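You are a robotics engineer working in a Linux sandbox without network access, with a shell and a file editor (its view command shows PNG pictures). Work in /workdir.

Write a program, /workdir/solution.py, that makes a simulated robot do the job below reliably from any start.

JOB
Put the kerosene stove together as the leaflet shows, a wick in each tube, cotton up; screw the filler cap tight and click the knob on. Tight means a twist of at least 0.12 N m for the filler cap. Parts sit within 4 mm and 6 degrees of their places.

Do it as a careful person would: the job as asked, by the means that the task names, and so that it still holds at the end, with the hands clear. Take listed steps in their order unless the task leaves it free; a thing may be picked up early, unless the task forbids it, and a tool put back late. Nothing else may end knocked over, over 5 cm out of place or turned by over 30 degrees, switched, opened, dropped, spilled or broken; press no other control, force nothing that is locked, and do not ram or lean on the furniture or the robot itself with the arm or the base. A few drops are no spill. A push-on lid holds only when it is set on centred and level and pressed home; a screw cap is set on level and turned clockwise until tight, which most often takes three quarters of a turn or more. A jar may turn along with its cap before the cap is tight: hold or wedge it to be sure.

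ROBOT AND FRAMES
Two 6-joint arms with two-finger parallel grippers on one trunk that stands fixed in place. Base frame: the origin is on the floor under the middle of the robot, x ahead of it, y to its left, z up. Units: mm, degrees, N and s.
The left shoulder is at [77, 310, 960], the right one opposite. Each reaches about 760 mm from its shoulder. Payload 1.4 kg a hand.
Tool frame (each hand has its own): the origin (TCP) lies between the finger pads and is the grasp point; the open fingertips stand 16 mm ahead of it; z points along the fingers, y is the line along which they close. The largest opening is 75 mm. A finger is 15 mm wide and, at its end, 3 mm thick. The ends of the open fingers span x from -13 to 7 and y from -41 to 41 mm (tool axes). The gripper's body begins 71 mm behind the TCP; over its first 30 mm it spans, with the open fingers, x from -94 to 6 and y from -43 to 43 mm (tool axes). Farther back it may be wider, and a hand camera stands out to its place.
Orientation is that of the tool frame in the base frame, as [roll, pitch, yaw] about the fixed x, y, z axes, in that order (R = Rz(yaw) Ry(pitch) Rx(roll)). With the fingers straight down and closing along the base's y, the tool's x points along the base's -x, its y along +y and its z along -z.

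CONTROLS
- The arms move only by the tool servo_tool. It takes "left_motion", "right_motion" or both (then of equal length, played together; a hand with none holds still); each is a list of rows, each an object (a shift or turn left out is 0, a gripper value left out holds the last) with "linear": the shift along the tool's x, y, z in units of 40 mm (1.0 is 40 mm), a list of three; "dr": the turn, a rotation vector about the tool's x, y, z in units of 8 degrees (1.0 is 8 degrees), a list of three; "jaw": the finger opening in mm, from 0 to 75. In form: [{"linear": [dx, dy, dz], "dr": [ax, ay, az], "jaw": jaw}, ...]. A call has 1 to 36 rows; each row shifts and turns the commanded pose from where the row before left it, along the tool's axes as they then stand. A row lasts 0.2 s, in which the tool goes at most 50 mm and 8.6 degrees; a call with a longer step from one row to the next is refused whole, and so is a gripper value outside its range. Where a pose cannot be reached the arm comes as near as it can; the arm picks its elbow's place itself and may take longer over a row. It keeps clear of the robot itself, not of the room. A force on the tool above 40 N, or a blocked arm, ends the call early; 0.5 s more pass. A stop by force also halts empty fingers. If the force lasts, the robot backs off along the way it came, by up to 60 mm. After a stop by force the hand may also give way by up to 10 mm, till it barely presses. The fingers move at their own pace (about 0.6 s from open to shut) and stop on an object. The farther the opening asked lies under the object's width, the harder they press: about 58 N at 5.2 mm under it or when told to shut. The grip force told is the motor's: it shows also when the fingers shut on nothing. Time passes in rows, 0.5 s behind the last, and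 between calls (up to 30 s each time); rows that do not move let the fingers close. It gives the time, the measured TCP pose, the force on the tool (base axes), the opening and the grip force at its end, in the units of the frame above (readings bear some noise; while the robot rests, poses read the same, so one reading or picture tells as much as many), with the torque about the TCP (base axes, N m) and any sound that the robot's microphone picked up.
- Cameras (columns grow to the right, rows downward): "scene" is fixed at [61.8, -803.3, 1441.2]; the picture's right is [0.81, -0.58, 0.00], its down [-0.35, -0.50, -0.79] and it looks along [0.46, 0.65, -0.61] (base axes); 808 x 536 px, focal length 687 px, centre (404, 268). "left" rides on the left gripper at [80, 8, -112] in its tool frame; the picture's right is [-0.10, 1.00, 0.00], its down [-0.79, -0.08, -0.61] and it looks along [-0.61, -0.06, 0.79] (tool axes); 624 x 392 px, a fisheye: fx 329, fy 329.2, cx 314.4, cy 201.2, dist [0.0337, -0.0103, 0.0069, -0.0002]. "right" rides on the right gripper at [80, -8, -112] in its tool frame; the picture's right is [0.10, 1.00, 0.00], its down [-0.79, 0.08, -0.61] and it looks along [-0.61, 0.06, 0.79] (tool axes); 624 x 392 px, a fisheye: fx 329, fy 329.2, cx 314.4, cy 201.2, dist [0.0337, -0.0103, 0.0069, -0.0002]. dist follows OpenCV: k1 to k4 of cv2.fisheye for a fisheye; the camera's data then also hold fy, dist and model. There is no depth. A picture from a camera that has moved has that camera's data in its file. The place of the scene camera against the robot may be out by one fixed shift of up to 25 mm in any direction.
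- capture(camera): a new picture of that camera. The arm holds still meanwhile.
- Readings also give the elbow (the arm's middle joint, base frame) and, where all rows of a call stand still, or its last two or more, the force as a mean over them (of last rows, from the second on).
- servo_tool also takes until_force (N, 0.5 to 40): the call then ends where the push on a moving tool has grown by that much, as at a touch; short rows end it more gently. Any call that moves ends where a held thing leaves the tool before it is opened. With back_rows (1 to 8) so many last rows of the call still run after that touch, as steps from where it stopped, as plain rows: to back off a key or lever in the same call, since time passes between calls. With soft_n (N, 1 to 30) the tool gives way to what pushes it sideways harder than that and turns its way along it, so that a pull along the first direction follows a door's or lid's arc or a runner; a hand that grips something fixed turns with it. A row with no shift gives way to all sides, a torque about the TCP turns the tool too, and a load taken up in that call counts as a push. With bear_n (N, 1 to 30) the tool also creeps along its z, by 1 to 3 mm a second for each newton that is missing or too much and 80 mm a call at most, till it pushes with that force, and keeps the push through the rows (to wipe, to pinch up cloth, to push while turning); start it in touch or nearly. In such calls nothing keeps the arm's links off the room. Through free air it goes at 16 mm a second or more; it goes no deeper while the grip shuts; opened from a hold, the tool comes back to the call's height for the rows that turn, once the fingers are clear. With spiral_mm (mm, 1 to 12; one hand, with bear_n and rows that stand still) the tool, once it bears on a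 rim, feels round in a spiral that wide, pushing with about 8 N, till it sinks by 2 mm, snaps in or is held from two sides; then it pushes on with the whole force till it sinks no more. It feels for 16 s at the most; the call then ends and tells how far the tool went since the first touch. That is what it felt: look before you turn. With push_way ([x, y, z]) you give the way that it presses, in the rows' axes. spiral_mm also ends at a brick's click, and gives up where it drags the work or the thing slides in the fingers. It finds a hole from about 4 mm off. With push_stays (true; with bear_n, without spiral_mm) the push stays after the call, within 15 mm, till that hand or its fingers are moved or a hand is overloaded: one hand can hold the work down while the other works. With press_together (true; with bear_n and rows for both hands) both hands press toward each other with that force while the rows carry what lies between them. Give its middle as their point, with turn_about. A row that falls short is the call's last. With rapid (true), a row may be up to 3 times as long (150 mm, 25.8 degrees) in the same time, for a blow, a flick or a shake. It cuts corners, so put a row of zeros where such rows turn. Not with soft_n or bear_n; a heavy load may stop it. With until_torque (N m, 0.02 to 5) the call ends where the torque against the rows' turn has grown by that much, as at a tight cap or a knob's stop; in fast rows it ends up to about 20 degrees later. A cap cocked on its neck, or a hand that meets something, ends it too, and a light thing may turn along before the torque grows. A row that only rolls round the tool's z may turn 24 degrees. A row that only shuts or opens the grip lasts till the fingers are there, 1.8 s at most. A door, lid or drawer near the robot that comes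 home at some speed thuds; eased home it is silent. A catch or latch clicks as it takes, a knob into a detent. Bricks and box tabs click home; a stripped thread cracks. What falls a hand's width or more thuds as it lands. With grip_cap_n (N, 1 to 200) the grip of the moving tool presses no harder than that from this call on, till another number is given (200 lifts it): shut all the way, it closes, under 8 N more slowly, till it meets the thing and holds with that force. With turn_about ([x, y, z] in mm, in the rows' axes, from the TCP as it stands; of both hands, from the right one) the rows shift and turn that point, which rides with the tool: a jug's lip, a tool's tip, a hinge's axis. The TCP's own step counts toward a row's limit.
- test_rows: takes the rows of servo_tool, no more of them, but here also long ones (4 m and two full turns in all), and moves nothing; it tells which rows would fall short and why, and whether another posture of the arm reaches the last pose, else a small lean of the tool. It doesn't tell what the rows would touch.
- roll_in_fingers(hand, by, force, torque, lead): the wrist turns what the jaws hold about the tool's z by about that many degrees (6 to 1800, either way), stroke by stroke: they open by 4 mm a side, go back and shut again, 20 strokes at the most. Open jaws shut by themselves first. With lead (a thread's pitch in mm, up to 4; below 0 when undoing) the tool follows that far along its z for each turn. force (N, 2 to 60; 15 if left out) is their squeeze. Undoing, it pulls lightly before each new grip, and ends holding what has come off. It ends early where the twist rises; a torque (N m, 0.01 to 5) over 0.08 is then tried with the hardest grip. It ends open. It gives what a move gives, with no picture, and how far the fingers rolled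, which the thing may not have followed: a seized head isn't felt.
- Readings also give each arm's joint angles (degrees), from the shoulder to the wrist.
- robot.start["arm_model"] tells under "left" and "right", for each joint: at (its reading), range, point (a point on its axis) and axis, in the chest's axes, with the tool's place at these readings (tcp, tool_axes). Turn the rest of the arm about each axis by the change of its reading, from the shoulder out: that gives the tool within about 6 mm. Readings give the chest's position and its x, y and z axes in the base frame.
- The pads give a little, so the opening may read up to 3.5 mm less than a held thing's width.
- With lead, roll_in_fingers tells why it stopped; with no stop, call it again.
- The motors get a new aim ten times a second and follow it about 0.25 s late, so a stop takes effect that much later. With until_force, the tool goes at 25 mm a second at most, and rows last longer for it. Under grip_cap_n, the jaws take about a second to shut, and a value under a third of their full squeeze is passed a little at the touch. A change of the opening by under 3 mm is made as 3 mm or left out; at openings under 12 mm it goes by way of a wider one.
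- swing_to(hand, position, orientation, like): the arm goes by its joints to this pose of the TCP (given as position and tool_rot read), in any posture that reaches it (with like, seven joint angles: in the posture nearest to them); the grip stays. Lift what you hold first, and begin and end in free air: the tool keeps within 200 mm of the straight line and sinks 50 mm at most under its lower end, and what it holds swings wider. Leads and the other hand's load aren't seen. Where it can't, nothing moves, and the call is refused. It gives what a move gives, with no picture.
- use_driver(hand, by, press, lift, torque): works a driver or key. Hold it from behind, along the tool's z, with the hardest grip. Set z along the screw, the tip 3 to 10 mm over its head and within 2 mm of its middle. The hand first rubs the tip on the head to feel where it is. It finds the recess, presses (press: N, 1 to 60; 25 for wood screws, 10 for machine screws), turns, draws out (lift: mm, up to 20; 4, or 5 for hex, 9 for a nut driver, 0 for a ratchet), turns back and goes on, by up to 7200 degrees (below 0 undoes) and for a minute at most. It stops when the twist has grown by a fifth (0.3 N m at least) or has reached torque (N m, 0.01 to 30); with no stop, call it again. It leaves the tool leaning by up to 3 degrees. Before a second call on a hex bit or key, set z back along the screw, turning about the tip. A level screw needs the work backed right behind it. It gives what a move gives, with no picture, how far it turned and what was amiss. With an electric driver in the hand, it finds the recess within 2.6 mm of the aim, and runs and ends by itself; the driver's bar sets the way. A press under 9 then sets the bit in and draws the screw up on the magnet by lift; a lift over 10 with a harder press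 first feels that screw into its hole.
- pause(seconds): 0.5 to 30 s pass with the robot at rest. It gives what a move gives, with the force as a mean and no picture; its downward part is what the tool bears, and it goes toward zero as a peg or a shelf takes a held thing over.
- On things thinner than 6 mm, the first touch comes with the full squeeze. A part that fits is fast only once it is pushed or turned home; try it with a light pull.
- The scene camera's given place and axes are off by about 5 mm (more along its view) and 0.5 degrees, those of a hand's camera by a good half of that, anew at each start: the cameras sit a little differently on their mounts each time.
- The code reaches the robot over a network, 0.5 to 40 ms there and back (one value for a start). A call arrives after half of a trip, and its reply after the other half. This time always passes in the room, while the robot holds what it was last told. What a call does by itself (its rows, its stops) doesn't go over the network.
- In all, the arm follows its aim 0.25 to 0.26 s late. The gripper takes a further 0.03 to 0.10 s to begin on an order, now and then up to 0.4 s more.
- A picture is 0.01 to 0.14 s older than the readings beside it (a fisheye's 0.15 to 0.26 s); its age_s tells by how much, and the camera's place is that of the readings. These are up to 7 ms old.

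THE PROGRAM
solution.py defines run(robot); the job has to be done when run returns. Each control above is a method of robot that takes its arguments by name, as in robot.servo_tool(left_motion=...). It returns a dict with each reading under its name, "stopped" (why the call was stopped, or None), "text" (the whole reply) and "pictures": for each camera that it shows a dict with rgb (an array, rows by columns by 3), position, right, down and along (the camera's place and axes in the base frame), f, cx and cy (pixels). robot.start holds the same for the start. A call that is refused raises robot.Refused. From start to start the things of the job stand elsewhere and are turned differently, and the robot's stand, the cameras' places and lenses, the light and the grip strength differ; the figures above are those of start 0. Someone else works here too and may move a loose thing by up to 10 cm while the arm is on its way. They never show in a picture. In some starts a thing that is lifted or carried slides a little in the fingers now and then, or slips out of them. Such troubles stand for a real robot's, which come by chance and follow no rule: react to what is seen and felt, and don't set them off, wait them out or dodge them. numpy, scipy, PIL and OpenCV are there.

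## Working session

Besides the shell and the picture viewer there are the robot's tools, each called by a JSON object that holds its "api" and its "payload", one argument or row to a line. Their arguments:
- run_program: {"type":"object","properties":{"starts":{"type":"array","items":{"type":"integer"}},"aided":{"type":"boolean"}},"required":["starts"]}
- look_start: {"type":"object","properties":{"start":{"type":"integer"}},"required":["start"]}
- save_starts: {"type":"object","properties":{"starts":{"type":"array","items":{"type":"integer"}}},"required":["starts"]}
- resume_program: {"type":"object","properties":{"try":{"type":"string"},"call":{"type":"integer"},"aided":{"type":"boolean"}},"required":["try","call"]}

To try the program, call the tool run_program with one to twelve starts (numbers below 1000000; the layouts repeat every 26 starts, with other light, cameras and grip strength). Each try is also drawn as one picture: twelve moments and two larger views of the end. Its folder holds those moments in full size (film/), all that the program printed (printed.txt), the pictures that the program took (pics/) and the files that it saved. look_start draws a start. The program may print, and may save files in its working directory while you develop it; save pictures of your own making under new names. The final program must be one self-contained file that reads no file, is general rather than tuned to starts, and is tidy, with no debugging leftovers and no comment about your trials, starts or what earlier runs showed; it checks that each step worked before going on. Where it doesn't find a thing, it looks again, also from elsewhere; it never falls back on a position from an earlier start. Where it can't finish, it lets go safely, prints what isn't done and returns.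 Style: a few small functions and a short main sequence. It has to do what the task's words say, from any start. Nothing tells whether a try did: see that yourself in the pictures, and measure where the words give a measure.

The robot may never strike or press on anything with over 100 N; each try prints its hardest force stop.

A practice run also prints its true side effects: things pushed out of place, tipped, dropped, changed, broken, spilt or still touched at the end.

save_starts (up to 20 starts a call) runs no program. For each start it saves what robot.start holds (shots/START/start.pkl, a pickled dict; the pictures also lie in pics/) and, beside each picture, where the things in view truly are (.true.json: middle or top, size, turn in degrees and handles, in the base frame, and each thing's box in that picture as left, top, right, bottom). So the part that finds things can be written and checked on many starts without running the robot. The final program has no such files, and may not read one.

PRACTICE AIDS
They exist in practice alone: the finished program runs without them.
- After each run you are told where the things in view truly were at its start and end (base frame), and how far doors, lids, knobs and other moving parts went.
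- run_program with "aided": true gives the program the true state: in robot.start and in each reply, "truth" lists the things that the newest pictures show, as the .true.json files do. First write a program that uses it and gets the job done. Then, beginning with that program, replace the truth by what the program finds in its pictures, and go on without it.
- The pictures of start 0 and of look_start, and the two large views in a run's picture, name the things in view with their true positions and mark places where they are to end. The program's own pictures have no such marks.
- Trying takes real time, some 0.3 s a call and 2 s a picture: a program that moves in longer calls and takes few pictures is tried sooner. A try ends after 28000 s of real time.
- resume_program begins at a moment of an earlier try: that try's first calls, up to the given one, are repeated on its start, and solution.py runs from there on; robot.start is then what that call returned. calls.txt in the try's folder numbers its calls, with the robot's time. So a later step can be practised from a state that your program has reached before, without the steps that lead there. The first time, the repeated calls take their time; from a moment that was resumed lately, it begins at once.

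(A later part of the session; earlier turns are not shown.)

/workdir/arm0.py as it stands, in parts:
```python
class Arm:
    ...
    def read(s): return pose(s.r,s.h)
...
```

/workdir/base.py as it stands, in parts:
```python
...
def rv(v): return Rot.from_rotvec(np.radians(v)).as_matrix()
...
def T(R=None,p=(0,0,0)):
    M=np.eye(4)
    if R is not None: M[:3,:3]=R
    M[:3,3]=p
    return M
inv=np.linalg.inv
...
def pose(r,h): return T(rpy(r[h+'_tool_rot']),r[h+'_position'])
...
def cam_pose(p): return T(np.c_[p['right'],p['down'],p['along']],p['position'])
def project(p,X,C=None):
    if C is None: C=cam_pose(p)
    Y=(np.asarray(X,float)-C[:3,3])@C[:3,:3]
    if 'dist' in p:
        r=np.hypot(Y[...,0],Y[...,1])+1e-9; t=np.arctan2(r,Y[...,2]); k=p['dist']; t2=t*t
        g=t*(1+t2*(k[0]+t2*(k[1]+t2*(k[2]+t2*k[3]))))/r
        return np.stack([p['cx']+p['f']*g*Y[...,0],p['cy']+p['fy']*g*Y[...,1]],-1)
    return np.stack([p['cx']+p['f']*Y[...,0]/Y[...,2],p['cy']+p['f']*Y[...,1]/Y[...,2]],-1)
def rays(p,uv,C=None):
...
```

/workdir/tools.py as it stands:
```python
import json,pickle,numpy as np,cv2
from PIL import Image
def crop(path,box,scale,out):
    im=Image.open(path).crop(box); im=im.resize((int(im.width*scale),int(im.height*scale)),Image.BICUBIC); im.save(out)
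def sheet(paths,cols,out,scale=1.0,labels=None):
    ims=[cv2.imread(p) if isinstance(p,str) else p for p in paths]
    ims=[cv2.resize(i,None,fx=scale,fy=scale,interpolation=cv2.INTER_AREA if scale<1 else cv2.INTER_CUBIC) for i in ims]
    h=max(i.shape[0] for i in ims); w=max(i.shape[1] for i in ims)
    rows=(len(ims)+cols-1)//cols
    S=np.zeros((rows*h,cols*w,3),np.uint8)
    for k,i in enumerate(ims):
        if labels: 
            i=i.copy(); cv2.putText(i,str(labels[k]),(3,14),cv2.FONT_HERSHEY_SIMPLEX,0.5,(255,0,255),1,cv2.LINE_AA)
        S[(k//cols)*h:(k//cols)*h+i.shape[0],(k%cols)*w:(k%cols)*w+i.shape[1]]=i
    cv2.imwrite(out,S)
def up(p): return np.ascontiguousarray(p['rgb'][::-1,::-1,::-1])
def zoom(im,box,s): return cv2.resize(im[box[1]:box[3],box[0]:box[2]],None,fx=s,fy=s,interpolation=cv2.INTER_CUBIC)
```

```bash
cd /workdir; cat > see0.py <<'E'
from base import *
from scipy.spatial import ConvexHull
# paint: mean (green-red, yellow-blue, brightness) in log units and their spreads
PAINT={'air':((-.1,.25,4.8),(.2,.25,.7)),'green':((.65,.35,4.1),(.15,.15,.5)),'brass':((-.35,1.35,4.3),(.1,.3,.5)),'bore':((-.4,1.2,3.5),(.1,.3,.5)),
 'red':((-1.2,.6,4.3),(.25,.2,.4)),'black':((-.08,.15,4.0),(.07,.1,.35)),'steel':((-.1,.22,4.8),(.07,.1,.35)),'rim':((-.07,.2,5.1),(.07,.1,.35)),
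 'board':((-.04,.2,5.45),(.05,.1,.15)),'wood':((-.35,.55,4.9),(.07,.1,.25)),'cup':((-.3,.55,4.8),(.08,.12,.4)),'cotton':((-.06,.22,5.15),(.05,.1,.25)),'hand':((-.08,.12,4.0),(.07,.1,.4))}
NAMES=list(PAINT)
MEAN,SPREAD=(np.array([v[i] for v in PAINT.values()]) for i in (0,1))
def unit(v): return v/(np.linalg.norm(v,axis=-1,keepdims=True)+1e-12)
def apply(M,X): return X@M[:3,:3].T+M[:3,3]
class Shape:
    def __init__(s,lathes=(),hulls=()):
        s.bands=np.array([(x,y,a[0],a[1],b[0],b[1]+(1e-3 if a[1]==b[1] else 0),NAMES.index(a[2])) for x,y,pr in lathes for a,b in zip(pr,pr[1:])]).reshape(-1,7)
        s.rings=np.array([(x,y,v[0],v[1]) for x,y,pr in lathes for v in pr if v[0]>0]).reshape(-1,4)
        s.hulls=[];edges=[]
        for pts,paint in hulls:
            h=ConvexHull(pts); s.hulls.append((h.equations,NAMES.index(paint)))
            for i,(tri,nb) in enumerate(zip(h.simplices,h.neighbors)):
                edges+=[h.points[np.sort(np.delete(tri,k))] for k in range(3) if nb[k]>i and h.equations[i,:3]@h.equations[nb[k],:3]<.99]
        s.edges=np.array(edges).reshape(-1,2,3)
    def outline(s,eye,gap):
        x,y,r0,z0,r1,z1,_=s.bands.T
        c=(r0+(eye[2]-z0)*(r1-r0)/(z1-z0))/np.hypot(eye[0]-x,eye[1]-y)
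        lines=[s.edges]
        for sg in (1,-1):
            a=np.arctan2(eye[1]-y,eye[0]-x)+sg*np.arccos(np.clip(c,-1,1))
            lines.append(np.stack([np.c_[x+r*np.cos(a),y+r*np.sin(a),z] for r,z in ((r0,z0),(r1,z1))],1)[np.abs(c)<1])
        lines=np.concatenate(lines); d=lines[:,1]-lines[:,0]
        def spread(length):
            n=np.round(length/gap+.013).astype(int); i=np.repeat(np.arange(len(n)),n)
            return i,(np.arange(n.sum())-(np.cumsum(n)-n)[i]+.5)/n[i]
        i,t=spread(np.linalg.norm(d,axis=1)); j,a=spread(2*np.pi*s.rings[:,2]); a=a*2*np.pi
        x,y,r,z=s.rings[j].T
        return np.r_[lines[i,0]+t[:,None]*d[i],np.c_[x+r*np.cos(a),y+r*np.sin(a),z]],np.r_[unit(d[i]),np.c_[-np.sin(a),np.cos(a),0*a]]
    def cast(s,eye,D):
        best=np.full(len(D),np.inf);paint=np.zeros(len(D),int)
        dd=D[:,0]**2+D[:,1]**2
        for x,y,r0,z0,r1,z1,p in s.bands:
            k=(r1-r0)/(z1-z0); ex,ey,r=eye[0]-x,eye[1]-y,r0+k*(eye[2]-z0)
            a=dd-(k*D[:,2])**2; b=ex*D[:,0]+ey*D[:,1]-r*k*D[:,2]
            disc=b*b-a*(ex*ex+ey*ey-r*r); root=np.sqrt(np.maximum(disc,0))
            for t in ((-b-root)/a,(-b+root)/a):
                z=eye[2]+t*D[:,2]; hit=(disc>0)&(t>0)&(t<best)&((z-z0)*(z-z1)<=0)
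                best[hit]=t[hit];paint[hit]=p
        for eq,p in s.hulls:
            den=D@eq[:,:3].T+1e-12; t=-(eq[:,:3]@eye+eq[:,3])/den
            near=np.where(den<0,t,-np.inf).max(1); hit=(near<np.where(den>0,t,np.inf).min(1))&(near>0)&(near<best)
            best[hit]=near[hit];paint[hit]=p
        return best,paint
def box(x,y,z,M=np.eye(4)): return apply(M,np.array([(a,b,c) for a in x for b in y for c in z],float))
I4=np.eye(4)
def features(p):
    if 'feat' not in p:
        l=np.log(p['rgb'].astype(np.float32)+8)
        p['feat']=np.dstack([l[...,1]-l[...,0],(l[...,0]+l[...,1])/2-l[...,2],l.mean(2)])
    return p['feat']
def pick(img,uv):
    uv=np.float32(uv); flat=uv.reshape(-1,2); n=len(flat)
    pad=np.zeros((-(-n//1024)*1024,2),np.float32); pad[:n]=flat
    return cv2.remap(img,pad.reshape(-1,1024,2),None,cv2.INTER_LINEAR,borderMode=cv2.BORDER_REPLICATE).reshape(len(pad),-1)[:n].reshape(*uv.shape[:-1],-1)
def cast(shapes,poses,D):
    hits=[sh.cast(inv(M)[:3,3],D@M[:3,:3]) for sh,M in zip(shapes,poses)]
    depth,paint=(np.array([h[i] for h in hits]) for i in (0,1)); k=depth.argmin(0); i=np.arange(len(D))
    return depth[k,i],paint[k,i]
def contour(p,shapes,poses,use,px=3.):
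    """poses in the camera frame"""
    own,loc,X,Tn,idx,gaps=[],[],[],[],[],{}
    for k in use:
        M=poses[k]; gap=px*max(np.linalg.norm(M[:3,3]),120)/p['f']; gaps[k]=gap
        P,t=shapes[k].outline(inv(M)[:3,3],gap)
        own.append(np.full(len(P),k));loc.append(P);X.append(apply(M,P));Tn.append(t@M[:3,:3].T);idx.append(np.arange(len(P)))
    own,loc,X,Tn,idx=map(np.concatenate,(own,loc,X,Tn,idx))
    uv=project(p,X,I4); t=project(p,X+.1*Tn,I4)-uv; n=unit(t)[:,::-1]*[1,-1]
    h,w=p['rgb'].shape[:2]; dist=np.linalg.norm(X,axis=1)
    ok=(X[:,2]>10)&(np.abs(uv-[w/2,h/2])<[w/2-4,h/2-4]).all(1)&(np.linalg.norm(t,axis=1)*dist/p['f']>.03)
    ok[ok]=cast(shapes,poses,X[ok]/dist[ok,None])[0]>dist[ok]-1
    own,loc,uv,n,idx=own[ok],loc[ok],uv[ok],n[ok],idx[ok]
    a,a2,b,b2=cast(shapes,poses,rays(p,np.concatenate([uv+o*n for o in (.4,1.8,-.4,-1.8)]),I4))[1].reshape(4,-1)
    ok=(a!=b)&(a==a2)&(b==b2)
    return dict(own=own[ok],loc=loc[ok],uv=uv[ok],n=n[ok],a=a[ok],b=b[ok],idx=idx[ok],gaps=gaps)
def contrast(c):
    d=MEAN[c['a']]-MEAN[c['b']]; w=d/(SPREAD[c['a']]**2+SPREAD[c['b']]**2); sep=(w*d).sum(1)
    return w/sep[:,None],np.sqrt(sep)
def shifts(p,c,poses_of,x):
    def at(x):
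        M=np.array(poses_of(x))[c['own']]
        return project(p,np.einsum('nij,nj->ni',M[:,:3,:3],c['loc'])+M[:,:3,3],I4)
    u=at(x); return np.stack([(at(x+e*.01)-u)/.01 for e in np.eye(len(x))],-1)
def coarse(p,c,J,x,rng,blur=2.,rounds=5,n=400):
    w,sep=contrast(c); k=rng.permutation(np.flatnonzero(sep>1.2))[:500]
    if len(k)<8: return x
    mean,cov=np.zeros(len(x)),np.eye(len(x))*1.5
    for i in range(rounds):
        b=blur*(1.5-i/rounds); F=cv2.GaussianBlur(features(p),(0,0),b)
        d=rng.multivariate_normal(mean,cov,n); d[0]=mean
        uv=c['uv'][k]+np.einsum('kij,nj->nki',J[k],d-x); o=c['n'][k]*b*1.3
        s=np.clip(((pick(F,uv+o)-pick(F,uv-o))*w[k]).sum(2),-.3,.7).mean(1)-(d*d).sum(1)*.002
        top=d[np.argsort(-s)[:n//16]]; mean,cov=top[:8].mean(0),np.cov(top.T)+.15*cov
    return mean
def candidates(p,c,reach):
    s=np.arange(-reach-3,reach+3.01,.5); t=c['n'][:,::-1]*[1,-1]
    uv=c['uv'][:,None]+s[:,None]*c['n'][:,None]
    if 'lin' not in p: p['lin']=p['rgb'].astype(np.float32)
    rgb=sum(pick(p['lin'],uv+o*t[:,None]) for o in (-1,0,1))/3
    F=sum(pick(features(p),uv+o*t[:,None]) for o in (-1,0,1))/3
    g=np.linalg.norm(rgb[:,8:-2]+rgb[:,7:-3]+rgb[:,6:-4]-rgb[:,4:-6]-rgb[:,3:-7]-rgb[:,2:-8],axis=2)/3  # centred on s[5:-5]
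    w,sep=contrast(c); step=((F[:,10:]-F[:,:-10])[:,1:-1]*w[:,None]).sum(2)
    lo,mid,hi=g[:,:-2],g[:,1:-1],g[:,2:]
    off=s[6:-6]+.25*(hi-lo)/np.maximum(2*mid-lo-hi,1e-6)
    fit=np.where(sep[:,None]>1.2,np.clip(step*2-.2,0,1),.3)
    return np.clip(off,-reach-1,reach+1),((mid>=lo)&(mid>hi))*fit*mid**2/(mid**2+15**2)
def refine(c,Jn,off,wt,x,sigmas,noise=1.5):
    d=np.zeros(len(x))
    for sg in sigmas:
        e=off-(Jn@d)[:,None]; r=wt*np.exp(-.5*(e/sg)**2); tot=r.sum(1)
        aim=(r*off).sum(1)/(tot+1e-9); w=tot/(tot+.15)/(noise**2+sg**2)
        H=Jn.T@(Jn*w[:,None])+np.eye(len(x))
        d=np.linalg.solve(H,Jn.T@(w*aim)-x)
    c.update(aim=aim,good=tot/(tot+.15),res=aim-Jn@d)
    return x+d,inv(H)
def fit(p,shapes,poses_of,n,use,search=True,x=None,seed=0):
    x=np.zeros(n) if x is None else x; rng=np.random.default_rng(seed)
    if search:
        c=contour(p,shapes,poses_of(x),use,5); x=coarse(p,c,shifts(p,c,poses_of,x),x,rng)
    for reach,sigmas in ((7,(3.5,3,2.5,2,2,1.5)),(4,(1.8,1.5,1.2,1,1)),(2,(1,.8,.7,.7))):
        c=contour(p,shapes,poses_of(x),use)
        Jn=np.einsum('ni,nij->nj',c['n'],shifts(p,c,poses_of,x))
        x,cov=refine(c,Jn,*candidates(p,c,reach),x,sigmas)
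    return x,cov,c
def twist(v): return T(rv(v[3:]),v[:3])
def draw(p,c,s=2,box=None,gamma=.8):
    im=cv2.resize(np.uint8(255*(p['rgb'][...,::-1]/255.)**gamma),None,fx=s,fy=s,interpolation=cv2.INTER_CUBIC)
    g=c.get('good',np.ones(len(c['uv'])))
    for uv,k in zip(c['uv'],g):
        cv2.circle(im,tuple(np.int32(((uv+.5)*s-.5)*16)),14,(255,0,0) if k>.5 else (0,0,255),-1,cv2.LINE_AA,4)
    if 'dist' in p: im=im[::-1,::-1]
    if box: im=im[box[1]*s:box[3]*s,box[0]*s:box[2]*s]
    return np.ascontiguousarray(im)
E
cat > geo0.py <<'E'
from see0 import *
G=dict(R=115,z1=44,r2=103,z2=56,r3=60,z3=62,pR=75,pr=72,pz0=70,pz1=84,pzf=76,Rt=39.5,tR=7.5,tr=5.5,tz=105,Rp=89,pos=6,posz=195,pinr=3.5,nR=93,na=161,nr=12,nz=85,cr=11,cz=96,ci=9,la=210,lR=124,lw=7,lz0=66,lz1=69,kR=117,kr=4,kz=84,
  bx=-45,wx=-160,cupR=10,cupr=6.5,cupz=14,
  fx=8,ft=9,fy0=3,fk=-4,fyk=6,fxb=-6,fxk=-17,fm=-55,fym=24,fxm=-65,fb=-66)
import os,json
if os.path.exists('geo.json'): G.update(json.load(open('geo.json')))
def pol(r,a): return r*np.cos(np.radians(a)),r*np.sin(np.radians(a))
def stove(g):
    g=type('g',(),g)
    L=[(0,0,[(g.R,0,'green'),(g.R,g.z1,'green'),(g.r2,g.z2,'green'),(g.r3,g.z3,'green'),(g.r3,g.pz0,'steel'),(g.pR,g.pz0,'steel'),(g.pR,g.pz1,'rim'),(g.pr,g.pz1,'steel'),(g.pr,g.pzf,'steel'),(0,g.pzf,'')])]
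    L+=[(*pol(g.Rt,22.5+45*k),[(g.tR,g.pzf,'brass'),(g.tR,g.tz,'brass'),(g.tr,g.tz,'bore'),(g.tr,g.pzf,'')]) for k in range(8)]
    L+=[(*pol(g.Rp,120*k),[(g.pos,50,'green'),(g.pos,g.posz,'green'),(g.pinr,g.posz,'steel'),(g.pinr,203,'steel'),(1.5,207,'steel'),(0,207,'')]) for k in range(3)]
    L+=[(*pol(g.nR,g.na),[(g.nr,50,'steel'),(g.nr,g.nz,'steel'),(g.cr,g.nz,'brass'),(g.cr,g.cz,'brass'),(g.ci,g.cz,'steel'),(0,g.cz,'')])]
    L+=[(*pol(g.kR,g.la),[(g.kr,g.lz1,'steel'),(g.kr,g.kz,'steel'),(0,g.kz,'')])]
    return Shape(L,[(box((50,g.lR),(-g.lw,g.lw),(g.lz0,g.lz1),T(rv([0,0,g.la]))),'steel')])
def board(g):
    g=type('g',(),g)
    L=[(g.wx,69+38*k,[(g.cupR,0,'cup'),(g.cupR,g.cupz,'cup'),(g.cupr,g.cupz,'cup'),(g.cupr,0,'')]) for k in range(8)]
    L+=[(g.wx,69+38*k,[(5,0,'steel'),(5,26,'cotton'),(5,52,'cotton'),(0,52,'')]) for k in range(8)]
    return Shape(L,[(box((g.bx-170,g.bx+170),(-420,420),(-12,0)),'board')])
TABLE=Shape(hulls=[(box((-245,400),(-550,550),(-40,-12)),'wood')])
def finger(g,sg):
    g=type('g',(),g)
    sec=[[(x,sg*y,z) for x in (g.fx,xb) for y in (0,w)] for z,xb,w in ((g.ft,g.fxb,g.fy0),(g.fk,g.fxk,g.fyk),(g.fm,g.fxm,g.fym),(g.fb,-90,g.fym))]
    return Shape(hulls=[(np.array(a+b,float),'hand') for a,b in zip(sec,sec[1:])])
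BODY=Shape(hulls=[(box((-94,11),(-66,66),(-150,-64)),'hand')])
def can(R,H,paint,w=2): return Shape([(0,0,[(R,0,paint),(R,H,paint),(R-w,H,paint),(R-w,0,'')])])
LOOSE={'inner':can(30,88,'steel'),'outer':can(52.5,96,'steel'),'heat':can(69.5,112,'green'),'filler':Shape([(0,0,[(15,0,'brass'),(15,18,'brass'),(0,18,'')])])}
def scene_of(p,S,truth,g=G):
    shapes=[stove(g),board(g),finger(g,1),finger(g,-1),BODY,TABLE]
    W=[T(None,S),T(None,S),None,None,None,T(None,S)]
    for t in truth:
        k=t['name'].split()[0]
        if k in LOOSE and t['tilt']==0: shapes.append(LOOSE[k]); W.append(T(None,t['centre'][:2]+[t['foot_top_z'][0]]))
    return shapes,W
def hand_poses(Mi,jaw): return [Mi@T(None,[0,jaw/2,0]),Mi@T(None,[0,-jaw/2,0]),Mi]
E
cat > t4.py <<'E'
from geo0 import *
from tools import *
np.set_printoptions(precision=2,suppress=True,linewidth=150)
L=pickle.load(open('runs/006_start8/log.pkl','rb')); S=[485,-30,752]
tr=json.load(open('shots/8/pics/000_scene.true.json'))['things']
ims=[]
for i in (0,4,88,110):
    p=L[i]; shapes,W=scene_of(p,S,tr); C=cam_pose(p); M=inv(p['read'])@C
    def poses(x):
        Ci=inv(C@twist(x[:6]*[8,8,8,2,2,2])); H=hand_poses(inv(M@T(None,x[6:9]*3)),p['jaw'])
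        return [Ci@w if w is not None else H[k-2] for k,w in enumerate(W)]
    t=time.time(); x,cov,c=fit(p,shapes,poses,9,[0,1,2,3]); print(time.time()-t,x,len(c['uv']),c['good'].mean())
    ims.append(draw(p,c,2,(80,40,540,392)))
sheet(ims,2,'v/c.png')
E
python3 t4.py
```

```text
0.35167765617370605 [ 0.3  -0.16  0.08 -0.58  0.63  0.08  0.5  -0.06  0.15] 1421 0.484388605821318
0.33001041412353516 [ 0.44 -0.3   0.18 -0.65  0.58  0.07  0.56 -0.72 -0.15] 1248 0.45355319963515267
0.3259544372558594 [ 0.54  0.24  0.37 -0.71  0.35 -0.42  0.55  0.04 -0.05] 1409 0.580282514643124
0.3314042091369629 [ 0.52 -0.01 -0.79  1.05 -0.31 -0.61 -0.64  0.08 -1.81] 1206 0.4733690983351831
```

View /workdir/v/c.png

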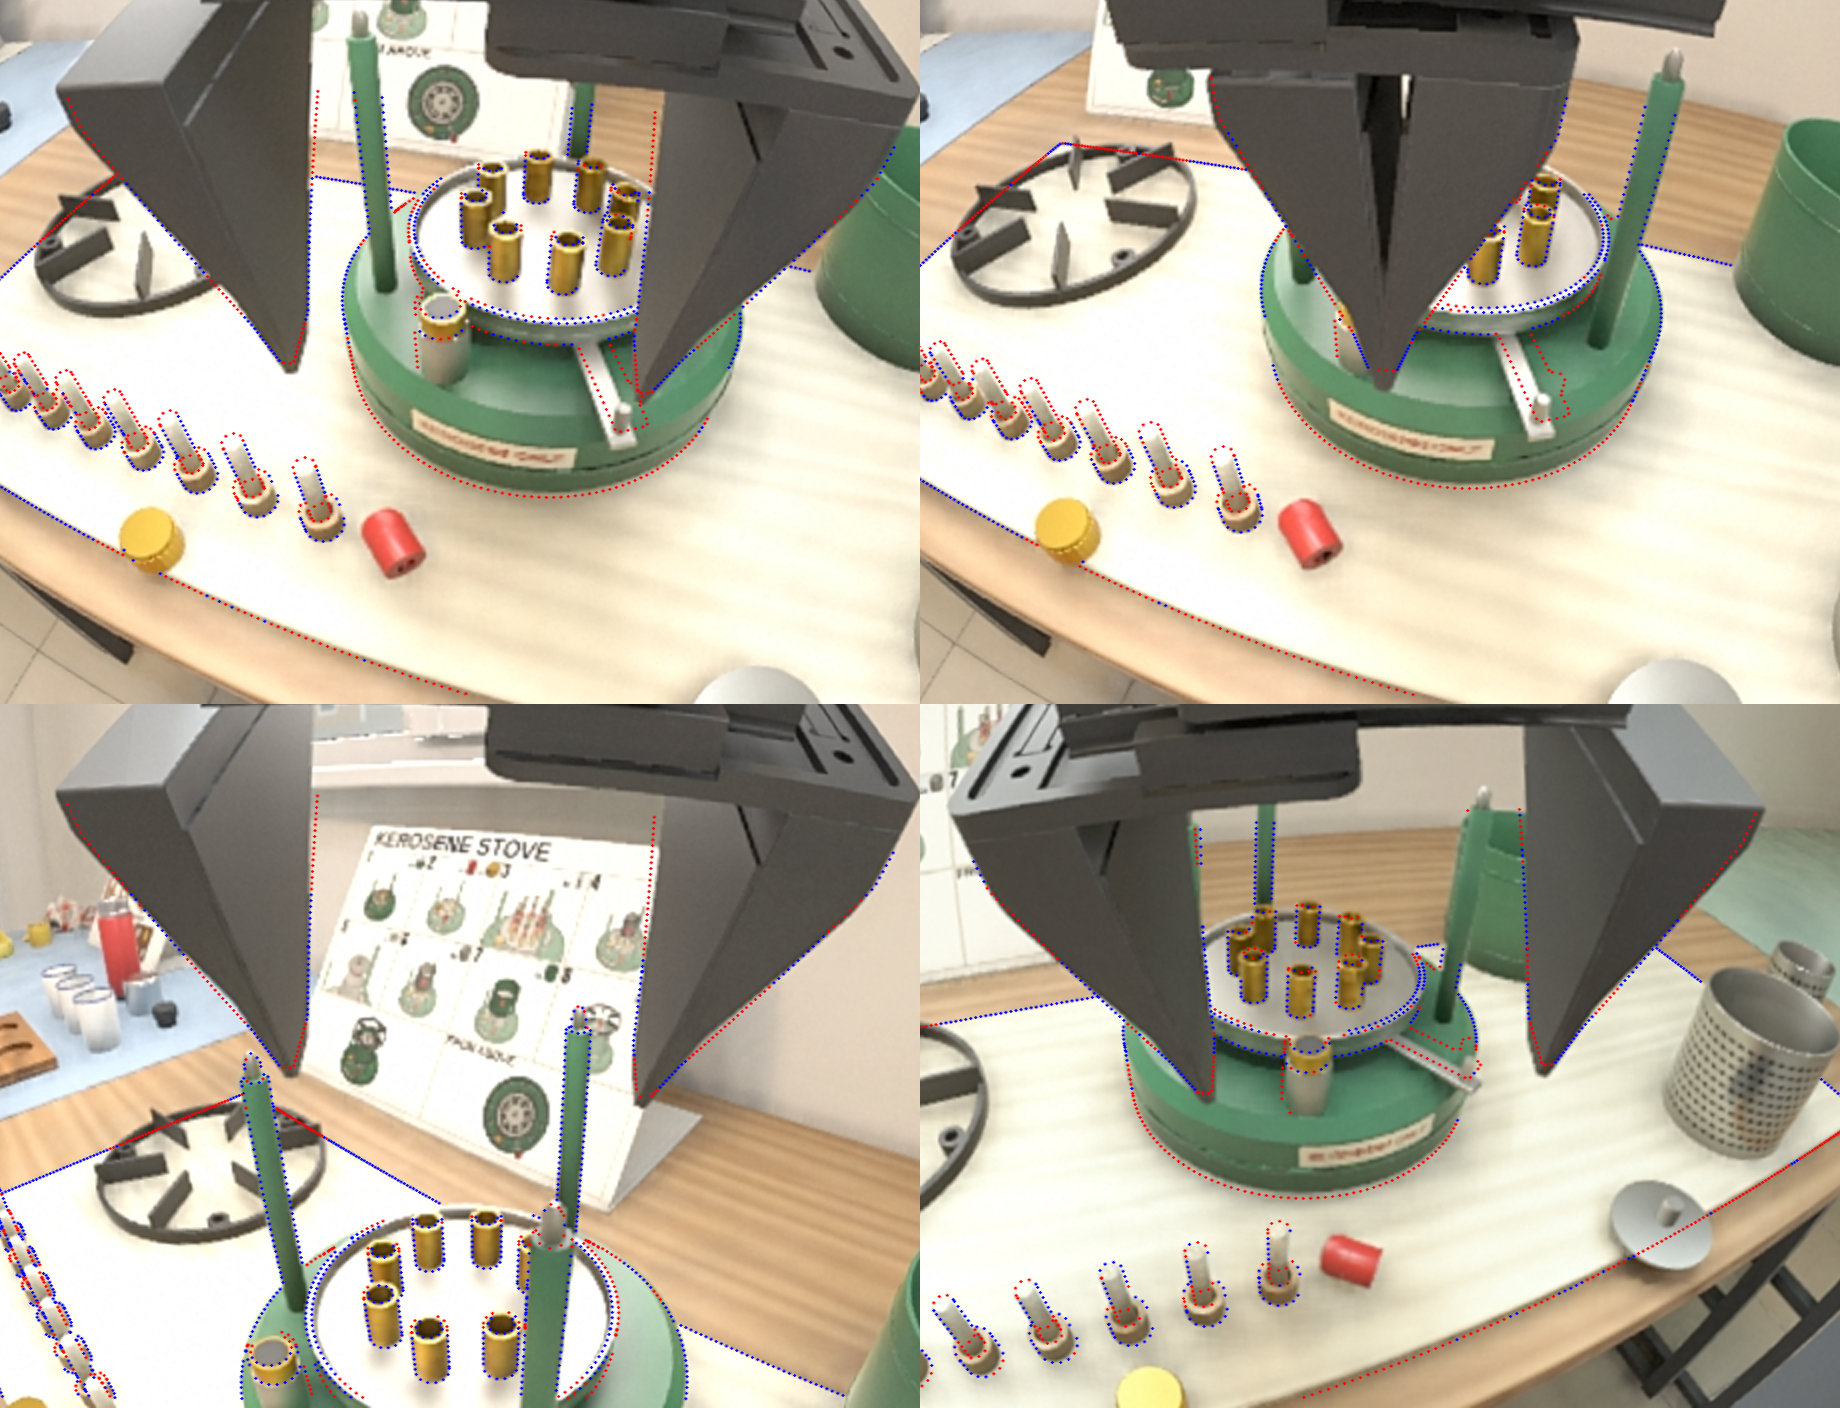

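```bash
cd /workdir; python3 - <<'E'
s=open('geo0.py').read()
s=s.replace("[(g.R,0,'green'),(g.R,g.z1,'green'),(g.r2,g.z2,'green'),(g.r3,g.z3,'green'),(g.r3,g.pz0,'steel')","[(g.r0,0,'green'),(g.R,g.z0,'green'),(g.R,g.z1,'green'),(g.r2,g.z2,'green'),(g.r3,g.z3,'green'),(g.r3,g.pz0,'steel')")
s=s.replace("G=dict(R=115,","G=dict(r0=109,z0=7,R=115,").replace("la=210,lR=124","la=205,lR=127").replace("r3=60","r3=50").replace("pz0=70","pz0=71")
open('geo0.py','w').write(s)
E
cat > ba.py <<'E'
import sys
from geo0 import *
np.set_printoptions(precision=2,suppress=True,linewidth=150)
def data():
    D=[]
    L=pickle.load(open('runs/006_start8/log.pkl','rb')); tr=json.load(open('shots/8/pics/000_scene.true.json'))['things']
    D+=[(L[i],[485,-30,752],tr) for i in list(range(71,96,2))+list(range(100,124,2))]
    L=pickle.load(open('runs/005_start24/log.pkl','rb')); tr=json.load(open('shots/24/pics/000_scene.true.json'))['things']
    D+=[(L[i],[485,-80,752],tr) for i in (0,1,7,8,9,10,11,12)]
    L=pickle.load(open('runs/004_start0/log.pkl','rb')); tr=json.load(open('shots/0/pics/000_scene.true.json'))['things']
    for i in (1,2,3,4,7):
        p=L[i]['pictures']['right']; p['jaw']=75; p['read']=cam_pose(p)@inv(MR); D.append((p,[585,-130,752],tr))
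    return D
st=pickle.load(open('shots/0/start.pkl','rb')); MR=inv(pose(st,'right'))@cam_pose(st['pictures']['right'])
D=data()
fixed={'R','r3','z3'}
keys=[k for k in G if k not in fixed and k[0]!='f']
g=dict(G); X=[None]*len(D)
for it in range(int(sys.argv[1])):
    base=[stove(g),board(g)]; pert=[]
    for k in keys:
        g2=dict(g); g2[k]+=.002; pert.append([stove(g2),board(g2)])
    H=np.eye(len(keys))*.3; b=np.zeros(len(keys)); tot=[]
    for i,(p,S,tr) in enumerate(D):
        shapes,W=scene_of(p,S,tr,g); C=cam_pose(p); M=inv(p['read'])@C
        def poses(x):
            Ci=inv(C@twist(x[:6]*[10,10,10,2.5,2.5,2.5])); Hh=hand_poses(inv(M@T(None,x[6:9]*3)),p['jaw'])
            return [Ci@w if w is not None else Hh[k-2] for k,w in enumerate(W)]
        x,cov,c=fit(p,shapes,poses,9,[0,1,2,3],search=X[i] is None,x=X[i]); X[i]=x
        Ps=poses(x); c=contour(p,shapes,Ps,[0,1]); Jn=np.einsum('ni,nij->nj',c['n'],shifts(p,c,poses,x))
        sg=[3,2.5,2,1.5,1.2,1,.8][min(it+int(sys.argv[2]),6)]
        off,wt=candidates(p,c,int(2*sg+1)); r=wt*np.exp(-.5*(off/sg)**2); t=r.sum(1); aim=(r*off).sum(1)/(t+1e-9); w=t/(t+.15)
        Jg=np.zeros((len(aim),len(keys)))
        for o in (0,1):
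            m=c['own']==o; eye=inv(Ps[o])[:3,3]; P0=base[o].outline(eye,c['gaps'][o])[0]
            for j in range(len(keys)):
                P1=pert[j][o].outline(eye,c['gaps'][o])[0]
                if P1.shape!=P0.shape or np.abs(P1-P0).max()>.1: continue
                Jg[m,j]=((project(p,apply(Ps[o],P1[c['idx'][m]]),I4)-c['uv'][m])*c['n'][m]).sum(1)/.002
        A=Jn.T@(Jn*w[:,None])+np.eye(9); B=Jg.T@(Jn*w[:,None]); Ai=inv(A)
        H+=Jg.T@(Jg*w[:,None])-B@Ai@B.T; b+=Jg.T@(w*aim)-B@Ai@(Jn.T@(w*aim)-x)
        tot.append((w.mean(),np.sqrt((w*aim**2).sum()/w.sum())))
    d=np.linalg.solve(H,b)
    for k,v in zip(keys,d): g[k]+=float(np.clip(v*1.3,-2,2))
    print(it,np.mean(tot,0),np.abs(d).max())
print({k:(round(g[k],2),round(float(s),2)) for k,s in zip(keys,np.sqrt(np.diag(inv(H))))})
json.dump(g,open('geo.json','w'))
E
time python3 ba.py 9 0
```

```text
0 [0.75 1.31] 4.821031126297508
1 [0.74 0.92] 2.5914419466209457
2 [0.73 0.77] 3.5592319853450554
3 [0.71 0.65] 1.4322656710300994
4 [0.7  0.58] 0.41254483187910934
5 [0.68 0.55] 0.6057466883655195
6 [0.65 0.49] 0.6866057775053147
7 [0.65 0.48] 0.4014764850660803
8 [0.66 0.48] 0.6289036029671872
{'r0': (111.62, 0.17), 'z0': (4.09, 0.13), 'z1': (46.81, 0.09), 'r2': (106.68, 0.23), 'z2': (56.81, 0.25), 'pR': (74.96, 0.04), 'pr': (75.02, 0.04), 'pz0': (69.19, 0.09), 'pz1': (84.88, 0.07), 'pzf': (75.67, 0.07), 'Rt': (40.37, 0.02), 'tR': (7.94, 0.02), 'tr': (5.89, 0.03), 'tz': (103.4, 0.06), 'Rp': (90.73, 0.03), 'pos': (6.19, 0.02), 'posz': (195.23, 0.11), 'pinr': (3.64, 0.06), 'nR': (94.66, 0.08), 'na': (162.01, 0.03), 'nr': (11.5, 0.05), 'nz': (83.88, 0.13), 'cr': (9.96, 0.05), 'cz': (93.95, 0.12), 'ci': (7.7, 0.06), 'la': (205.0, 1.83), 'lR': (135.77, 0.18), 'lw': (7.0, 1.83), 'lz0': (69.18, 0.13), 'lz1': (69.06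, 0.11), 'kR': (125.31, 0.25), 'kr': (4.86, 0.17), 'kz': (80.68, 0.29), 'bx': (-42.77, 0.06), 'wx': (-161.26, 0.06), 'cupR': (9.73, 0.03), 'cupr': (8.08, 0.1), 'cupz': (10.93, 0.12)}
real	1m48.802s
user	2m15.352s
sys	0m0.871s
```

```bash
cd /workdir; cat > t4.py <<'E'
from geo0 import *
from tools import *
np.set_printoptions(precision=2,suppress=True,linewidth=150)
G.update(pr=72.5,lz0=66,lz1=69,cupr=6.5)
ims=[]
for run,i,S,st,b in (('005_start24',10,[485,-80,752],24,(150,150,470,392)),('005_start24',11,[485,-80,752],24,(150,150,470,392)),('005_start24',8,[485,-80,752],24,(150,140,470,382)),('006_start8',110,[485,-30,752],8,(90,150,410,392))):
    p=pickle.load(open(f'runs/{run}/log.pkl','rb'))[i];tr=json.load(open(f'shots/{st}/pics/000_scene.true.json'))['things']
    shapes,W=scene_of(p,S,tr); C=cam_pose(p); M=inv(p['read'])@C
    def poses(x):
        Ci=inv(C@twist(x[:6]*[8,8,8,2,2,2])); H=hand_poses(inv(M@T(None,x[6:9]*3)),p['jaw'])
        return [Ci@w if w is not None else H[k-2] for k,w in enumerate(W)]
    t=time.time(); x,cov,c=fit(p,shapes,poses,9,[0,1,2,3]); print(time.time()-t,x,len(c['uv']),c['good'].mean())
    ims.append(draw(p,c,3,b))
sheet(ims,2,'v/c.png')
E
python3 t4.py
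```

```text
0.3293170928955078 [-0.13 -0.36  0.32  0.65 -0.52  0.64  0.78 -0.37 -0.37] 1279 0.5474829749656904
0.3161029815673828 [-0.33 -0.51  0.3   0.62 -0.3   0.47  0.85 -0.63 -0.07] 1145 0.5392821478451889
0.32865095138549805 [ 0.08 -0.01  0.26  0.57 -0.74  0.96  0.85 -0.36 -0.3 ] 1387 0.5935063119439643
0.30597615242004395 [ 0.34 -0.55 -0.98  0.78 -0.22 -0.53 -0.63  0.09 -1.83] 1190 0.590331032722594
```

View /workdir/v/c.png

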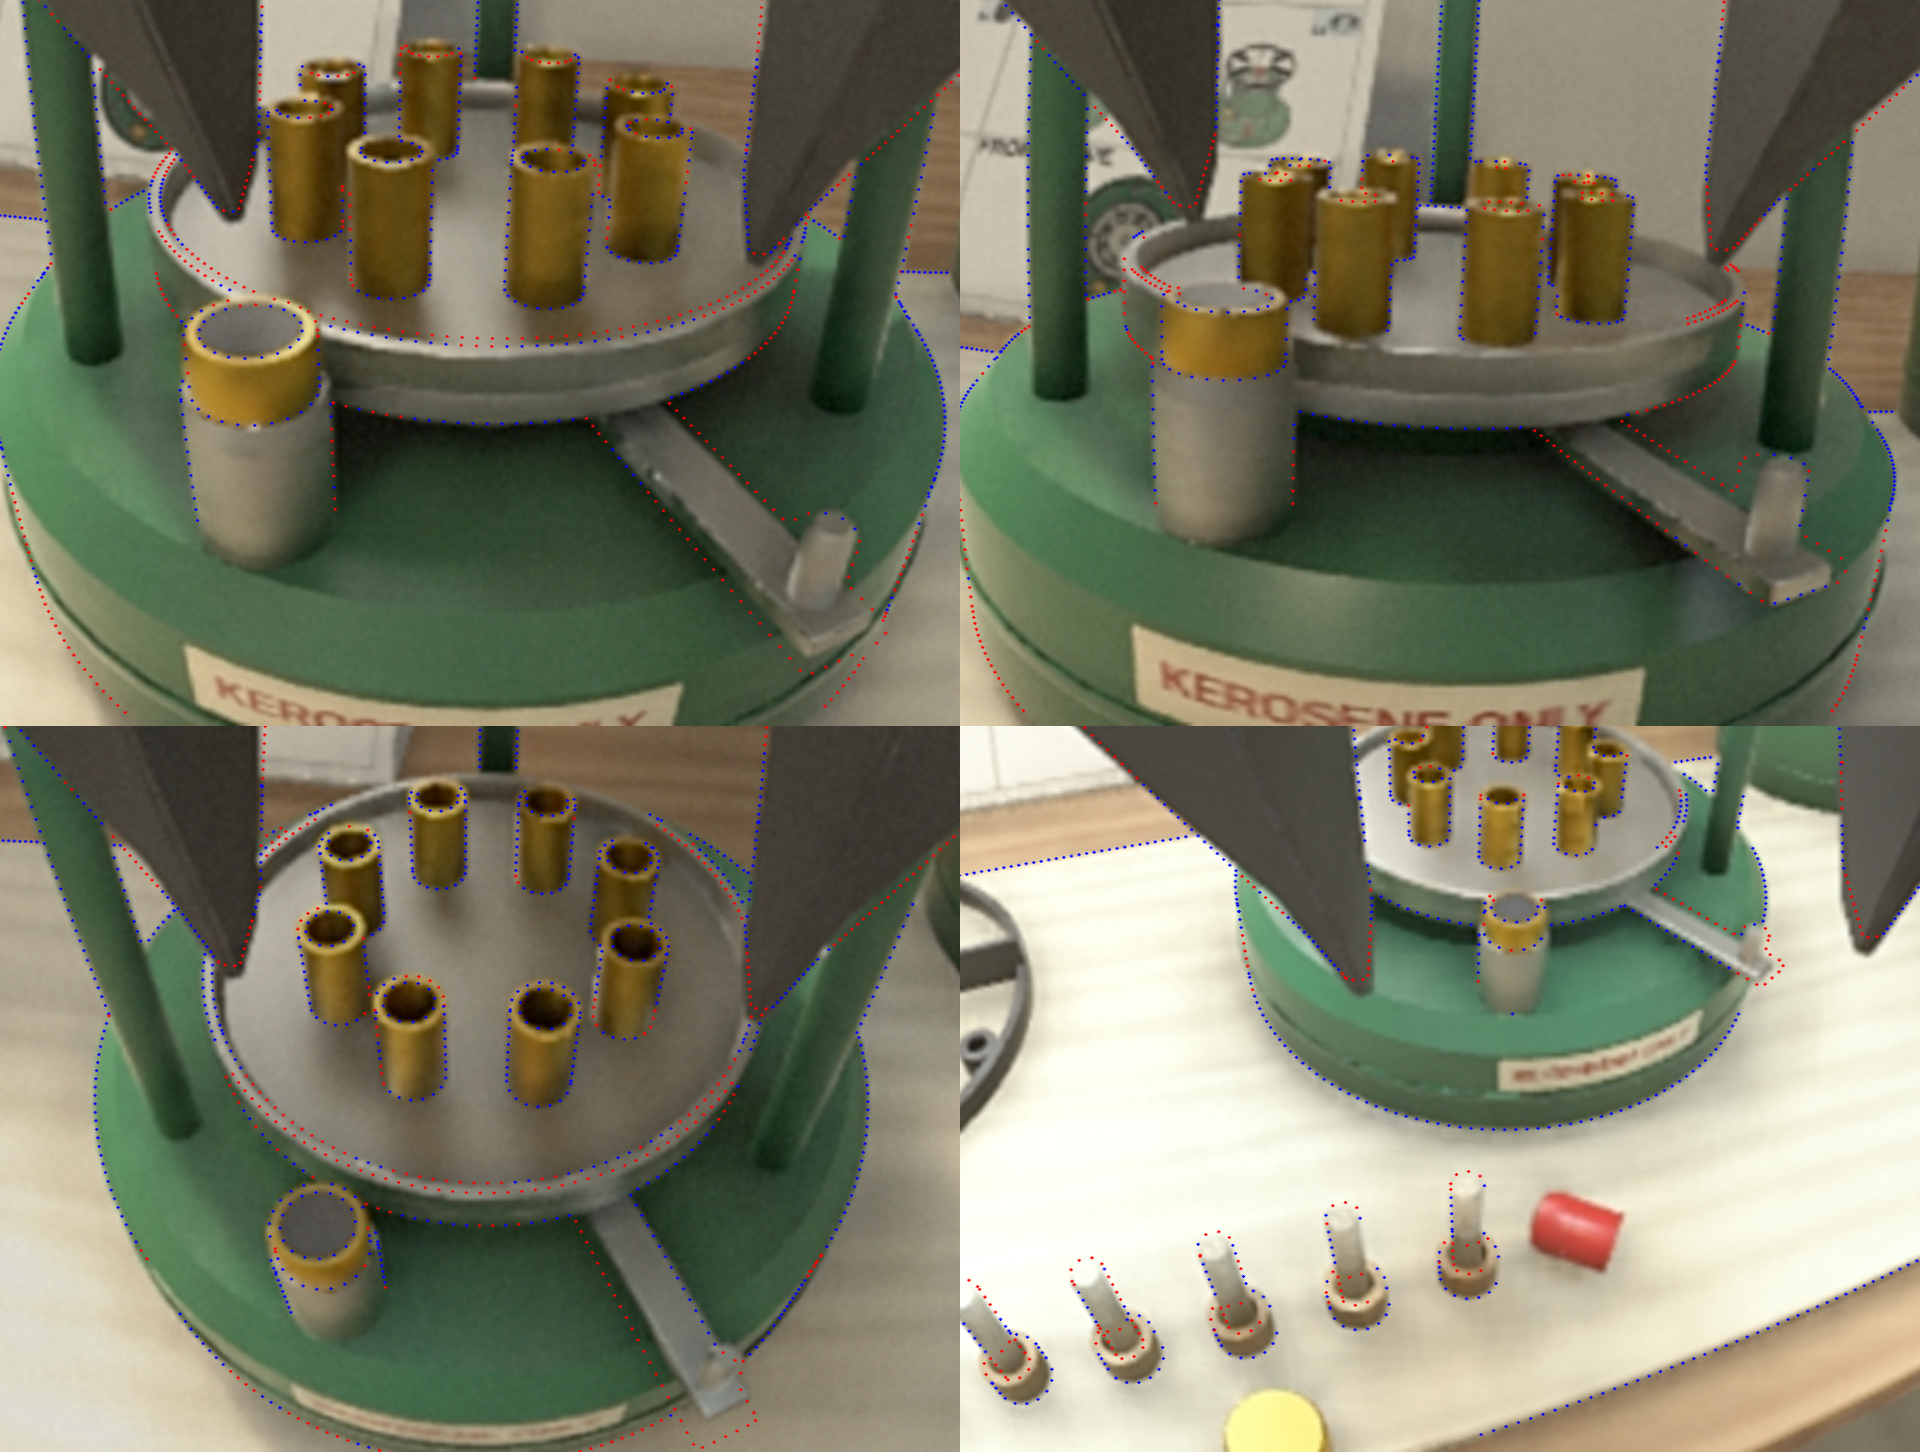

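```bash
cd /workdir; python3 - <<'E'
s=open('see0.py').read()
s=s.replace("edges+=[h.points[np.sort(np.delete(tri,k))] for k in range(3) if nb[k]>i and h.equations[i,:3]@h.equations[nb[k],:3]<.99]",
"pairs+=[tuple(np.sort(np.delete(tri,k))) for k in range(3) if nb[k]>i and h.equations[i,:3]@h.equations[nb[k],:3]<.99]\n            edges+=[h.points[list(e)] for e in sorted(pairs)]")
s=s.replace("h=ConvexHull(pts); s.hulls","h=ConvexHull(pts); pairs=[]; s.hulls")
s=s.replace("'wood':","'side':((-.12,.33,5.0),(.07,.1,.25)),'wood':")
open('see0.py','w').write(s)
s=open('geo0.py').read()
s=s.replace("return Shape(L,[(box((g.bx-170,g.bx+170),(-420,420),(-12,0)),'board')])","return Shape(L,[(box((g.bx-170,g.bx+170),(-420,420),(-.02,0)),'board'),(box((g.bx-170,g.bx+170),(-420,420),(-12,-.02)),'side')])")
s=s.replace("(g.wx,69","(g.bx-115,69").replace("(g.pr,","(g.pR-2.5,").replace("(g.lz0,g.lz1)","(g.lz1-3,g.lz1)")
open('geo0.py','w').write(s)
import json
g=json.load(open('geo.json')); g.update(pz1=84,lR=129,lw=6,kR=122,kr=4,lz1=70,kz=83,cupz=14,cupr=6.5,bx=-45); json.dump(g,open('geo.json','w'))
s=open('ba.py').read()
s=s.replace("fixed={'R','r3','z3'}","fixed={'r3','z3','wx','pr','lz0','cupz'}")
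open('ba.py','w').write(s)
E
time python3 ba.py 10 1
```

```text
0 [0.75 1.01] 4.004972760121483
1 [0.74 0.77] 1.2560858201414353
2 [0.71 0.58] 1.1572435974574014
3 [0.7  0.48] 0.366844306910539
4 [0.69 0.43] 0.09556113951153372
5 [0.67 0.38] 0.261959928654583
6 [0.67 0.38] 0.06660705601236427
7 [0.67 0.38] 0.055073234821519775
8 [0.67 0.38] 0.014897214968824556
9 [0.67 0.38] 0.01763177795391341
{'r0': (109.95, 1.83), 'z0': (5.22, 0.12), 'R': (115.17, 0.05), 'z1': (45.84, 0.12), 'r2': (106.12, 0.11), 'z2': (56.55, 0.12), 'pR': (74.99, 0.03), 'pz0': (69.86, 0.08), 'pz1': (83.32, 0.07), 'pzf': (75.73, 0.07), 'Rt': (40.19, 0.02), 'tR': (7.94, 0.02), 'tr': (5.86, 0.03), 'tz': (103.49, 0.06), 'Rp': (90.31, 0.03), 'pos': (6.16, 0.02), 'posz': (195.83, 0.11), 'pinr': (3.54, 0.06), 'nR': (94.39, 0.08), 'na': (161.99, 0.03), 'nr': (11.5, 0.05), 'nz': (84.52, 0.13), 'cr': (9.86, 0.05), 'cz': (94.76, 0.12), 'ci': (7.64, 0.06), 'la': (206.96, 0.04), 'lR': (131.02, 0.16), 'lw': (5.06, 0.04), 'lz1': (66.07, 0.13), 'kR': (122.68, 0.14), 'kr': (3.17, 0.09), 'kz': (79.14, 0.24), 'bx': (-45.7, 0.07), 'cupR': (9.61, 0.02), 'cupr': (9.37, 0.03)}
real	2m24.942s
user	2m55.792s
sys	0m0.786s
```

```bash
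cd /workdir; python3 - <<'E'
import json
g=json.load(open('geo.json')); g.update(r0=110,z0=5,R=115,z1=45.7,r2=105.8,z2=56.4,pR=74.8,pz0=69.6,pz1=83,pzf=75.5,Rt=40,tR=7.9,tr=5.85,tz=103.2,Rp=90,pos=6.1,posz=195.2,pinr=3.5,nR=94.1,na=162,nr=11.5,nz=84.2,cr=9.85,cz=94.4,ci=7.6,la=207,lR=130.6,lw=5,lz1=66,kR=122.3,kr=3.3,kz=79,bx=-45,cupR=9.7,cupr=6.5)
g.update(fi0=0,fi1=0,fi2=0,fxk2=8,fxm2=8,fyb=24)
json.dump(g,open('geo.json','w'))
s=open('geo0.py').read()
s=s.replace("""sec=[[(x,sg*y,z) for x in (g.fx,xb) for y in (0,w)] for z,xb,w in ((g.ft,g.fxb,g.fy0),(g.fk,g.fxk,g.fyk),(g.fm,g.fxm,g.fym),(g.fb,-90,g.fym))]""",
"""sec=[[(x,sg*y,z) for x in (g.fx,xb) for y in (i,w)] for z,xb,i,w in ((g.ft,g.fxb,0,g.fy0),(g.fk,g.fxk,g.fi0,g.fyk),(g.fm,g.fxm,g.fi1,g.fym),(g.fb,-90,g.fi1,g.fyb))]""")
open('geo0.py','w').write(s)
E
cat > baf.py <<'E'
import sys
from geo0 import *
from tools import *
np.set_printoptions(precision=2,suppress=True,linewidth=150)
groups=[]
L=pickle.load(open('runs/006_start8/log.pkl','rb'))
groups+=[[L[i] for i in (0,1,2,3,4)],[L[i] for i in range(95,100)]]
for s in range(26):
    st=pickle.load(open(f'shots/{s}/start.pkl','rb'))
    for h in('left','right'):
        p=st['pictures'][h]; p['read']=pose(st,h); p['jaw']=st[h+'_gripper_width']; p['h']=h; groups.append([p])
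keys=['fx','ft','fy0','fk','fyk','fm','fym','fi0','fi1','fyb']
g=dict(G); X=np.zeros((len(groups),6)); SC=np.array([2,2,2,.2,.2,.2])
for it in range(10):
    base=[finger(g,1),finger(g,-1)]; pert=[]
    for k in keys:
        g2=dict(g); g2[k]+=.002; pert.append([finger(g2,1),finger(g2,-1)])
    H=np.eye(len(keys))*.1; b=np.zeros(len(keys)); tot=[]; ims=[]
    for i,gr in enumerate(groups):
        JN,JG,AIM,WW=[],[],[],[]
        for p in gr:
            M=inv(p['read'])@cam_pose(p); shapes=base+[BODY]
            poses=lambda x:hand_poses(inv(M@twist(x*SC)),p['jaw'])
            if it==0: X[i]=fit(p,shapes,poses,6,[0,1])[0]
            x=X[i];Ps=poses(x); c=contour(p,shapes,Ps,[0,1]); Jn=np.einsum('ni,nij->nj',c['n'],shifts(p,c,poses,x))
            sg=[3,2.5,2,1.5,1.2,1,.8][min(it,6)]
            off,wt=candidates(p,c,int(2*sg+1)); r=wt*np.exp(-.5*(off/sg)**2); t=r.sum(1); aim=(r*off).sum(1)/(t+1e-9); w=t/(t+.15); c['good']=w
            Jg=np.zeros((len(aim),len(keys)))
            for o in (0,1):
                m=c['own']==o; eye=inv(Ps[o])[:3,3]; P0=base[o].outline(eye,c['gaps'][o])[0]
                for j in range(len(keys)):
                    P1=pert[j][o].outline(eye,c['gaps'][o])[0]
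                    if P1.shape!=P0.shape or np.abs(P1-P0).max()>.1: continue
                    Jg[m,j]=((project(p,apply(Ps[o],P1[c['idx'][m]]),I4)-c['uv'][m])*c['n'][m]).sum(1)/.002
            JN.append(Jn);JG.append(Jg);AIM.append(aim);WW.append(w)
            if it==9 and i<4 and p['jaw'] in (75,0,74.9,75.1): ims.append(draw(p,c,3,(160,90,480,250)))
        Jn,Jg,aim,w=map(np.concatenate,(JN,JG,AIM,WW))
        A=Jn.T@(Jn*w[:,None])+np.eye(6); B=Jg.T@(Jn*w[:,None]); Ai=inv(A); e=Ai@(Jn.T@(w*aim)-x)
        H+=Jg.T@(Jg*w[:,None])-B@Ai@B.T; b+=Jg.T@(w*aim)-B@e; tot.append((w.mean(),np.sqrt((w*aim**2).sum()/w.sum()))); gr[0]['upd']=(e,Ai@B.T)
    d=np.clip(np.linalg.solve(H,b),-2,2)
    for i,gr in enumerate(groups): X[i]+=gr[0]['upd'][0]-gr[0]['upd'][1]@d
    for k,v in zip(keys,d): g[k]+=float(v)
    print(it,np.mean(tot,0),np.abs(d).max())
print({k:(round(g[k],2),round(float(s),2)) for k,s in zip(keys,np.sqrt(np.diag(inv(H))))})
print((X*SC).mean(0),(X*SC).std(0)); print(X[:2]*SC,X[18:20]*SC)
json.dump(g,open('geo.json','w')); sheet(ims[:6],2,'v/c.png')
E
time python3 baf.py
```

```text
0 [0.63 1.32] 2.0
1 [0.62 1.09] 2.0
2 [0.61 0.89] 2.0
3 [0.59 0.73] 1.7726599900314148
4 [0.57 0.64] 1.1482255881519063
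5 [0.55 0.59] 0.628790788741517
6 [0.53 0.52] 1.1293757331200298
7 [0.54 0.48] 0.7892924779803414
8 [0.54 0.46] 0.9006631421304858
9 [0.55 0.44] 0.4658075659190522
{'fx': (6.93, 0.1), 'ft': (14.7, 0.23), 'fy0': (2.93, 0.04), 'fk': (-8.69, 0.25), 'fyk': (6.58, 0.05), 'fm': (-50.18, 0.26), 'fym': (23.48, 0.06), 'fi0': (-1.26, 0.03), 'fi1': (3.68, 0.06), 'fyb': (23.53, 0.08)}
[ 0.16 -0.22 -0.05 -0.07  0.   -0.02] [1.63 1.54 3.31 0.13 0.14 0.14]
[[ 0.85 -0.37  3.5   0.09  0.28  0.08]
 [-1.23  0.87 -2.82  0.15 -0.25 -0.14]] [[-1.67  0.72 -3.45  0.01 -0.19 -0.16]
 [ 1.   -0.2   2.78  0.01  0.16  0.07]]
real	0m12.830s
user	0m11.990s
sys	0m0.671s
```

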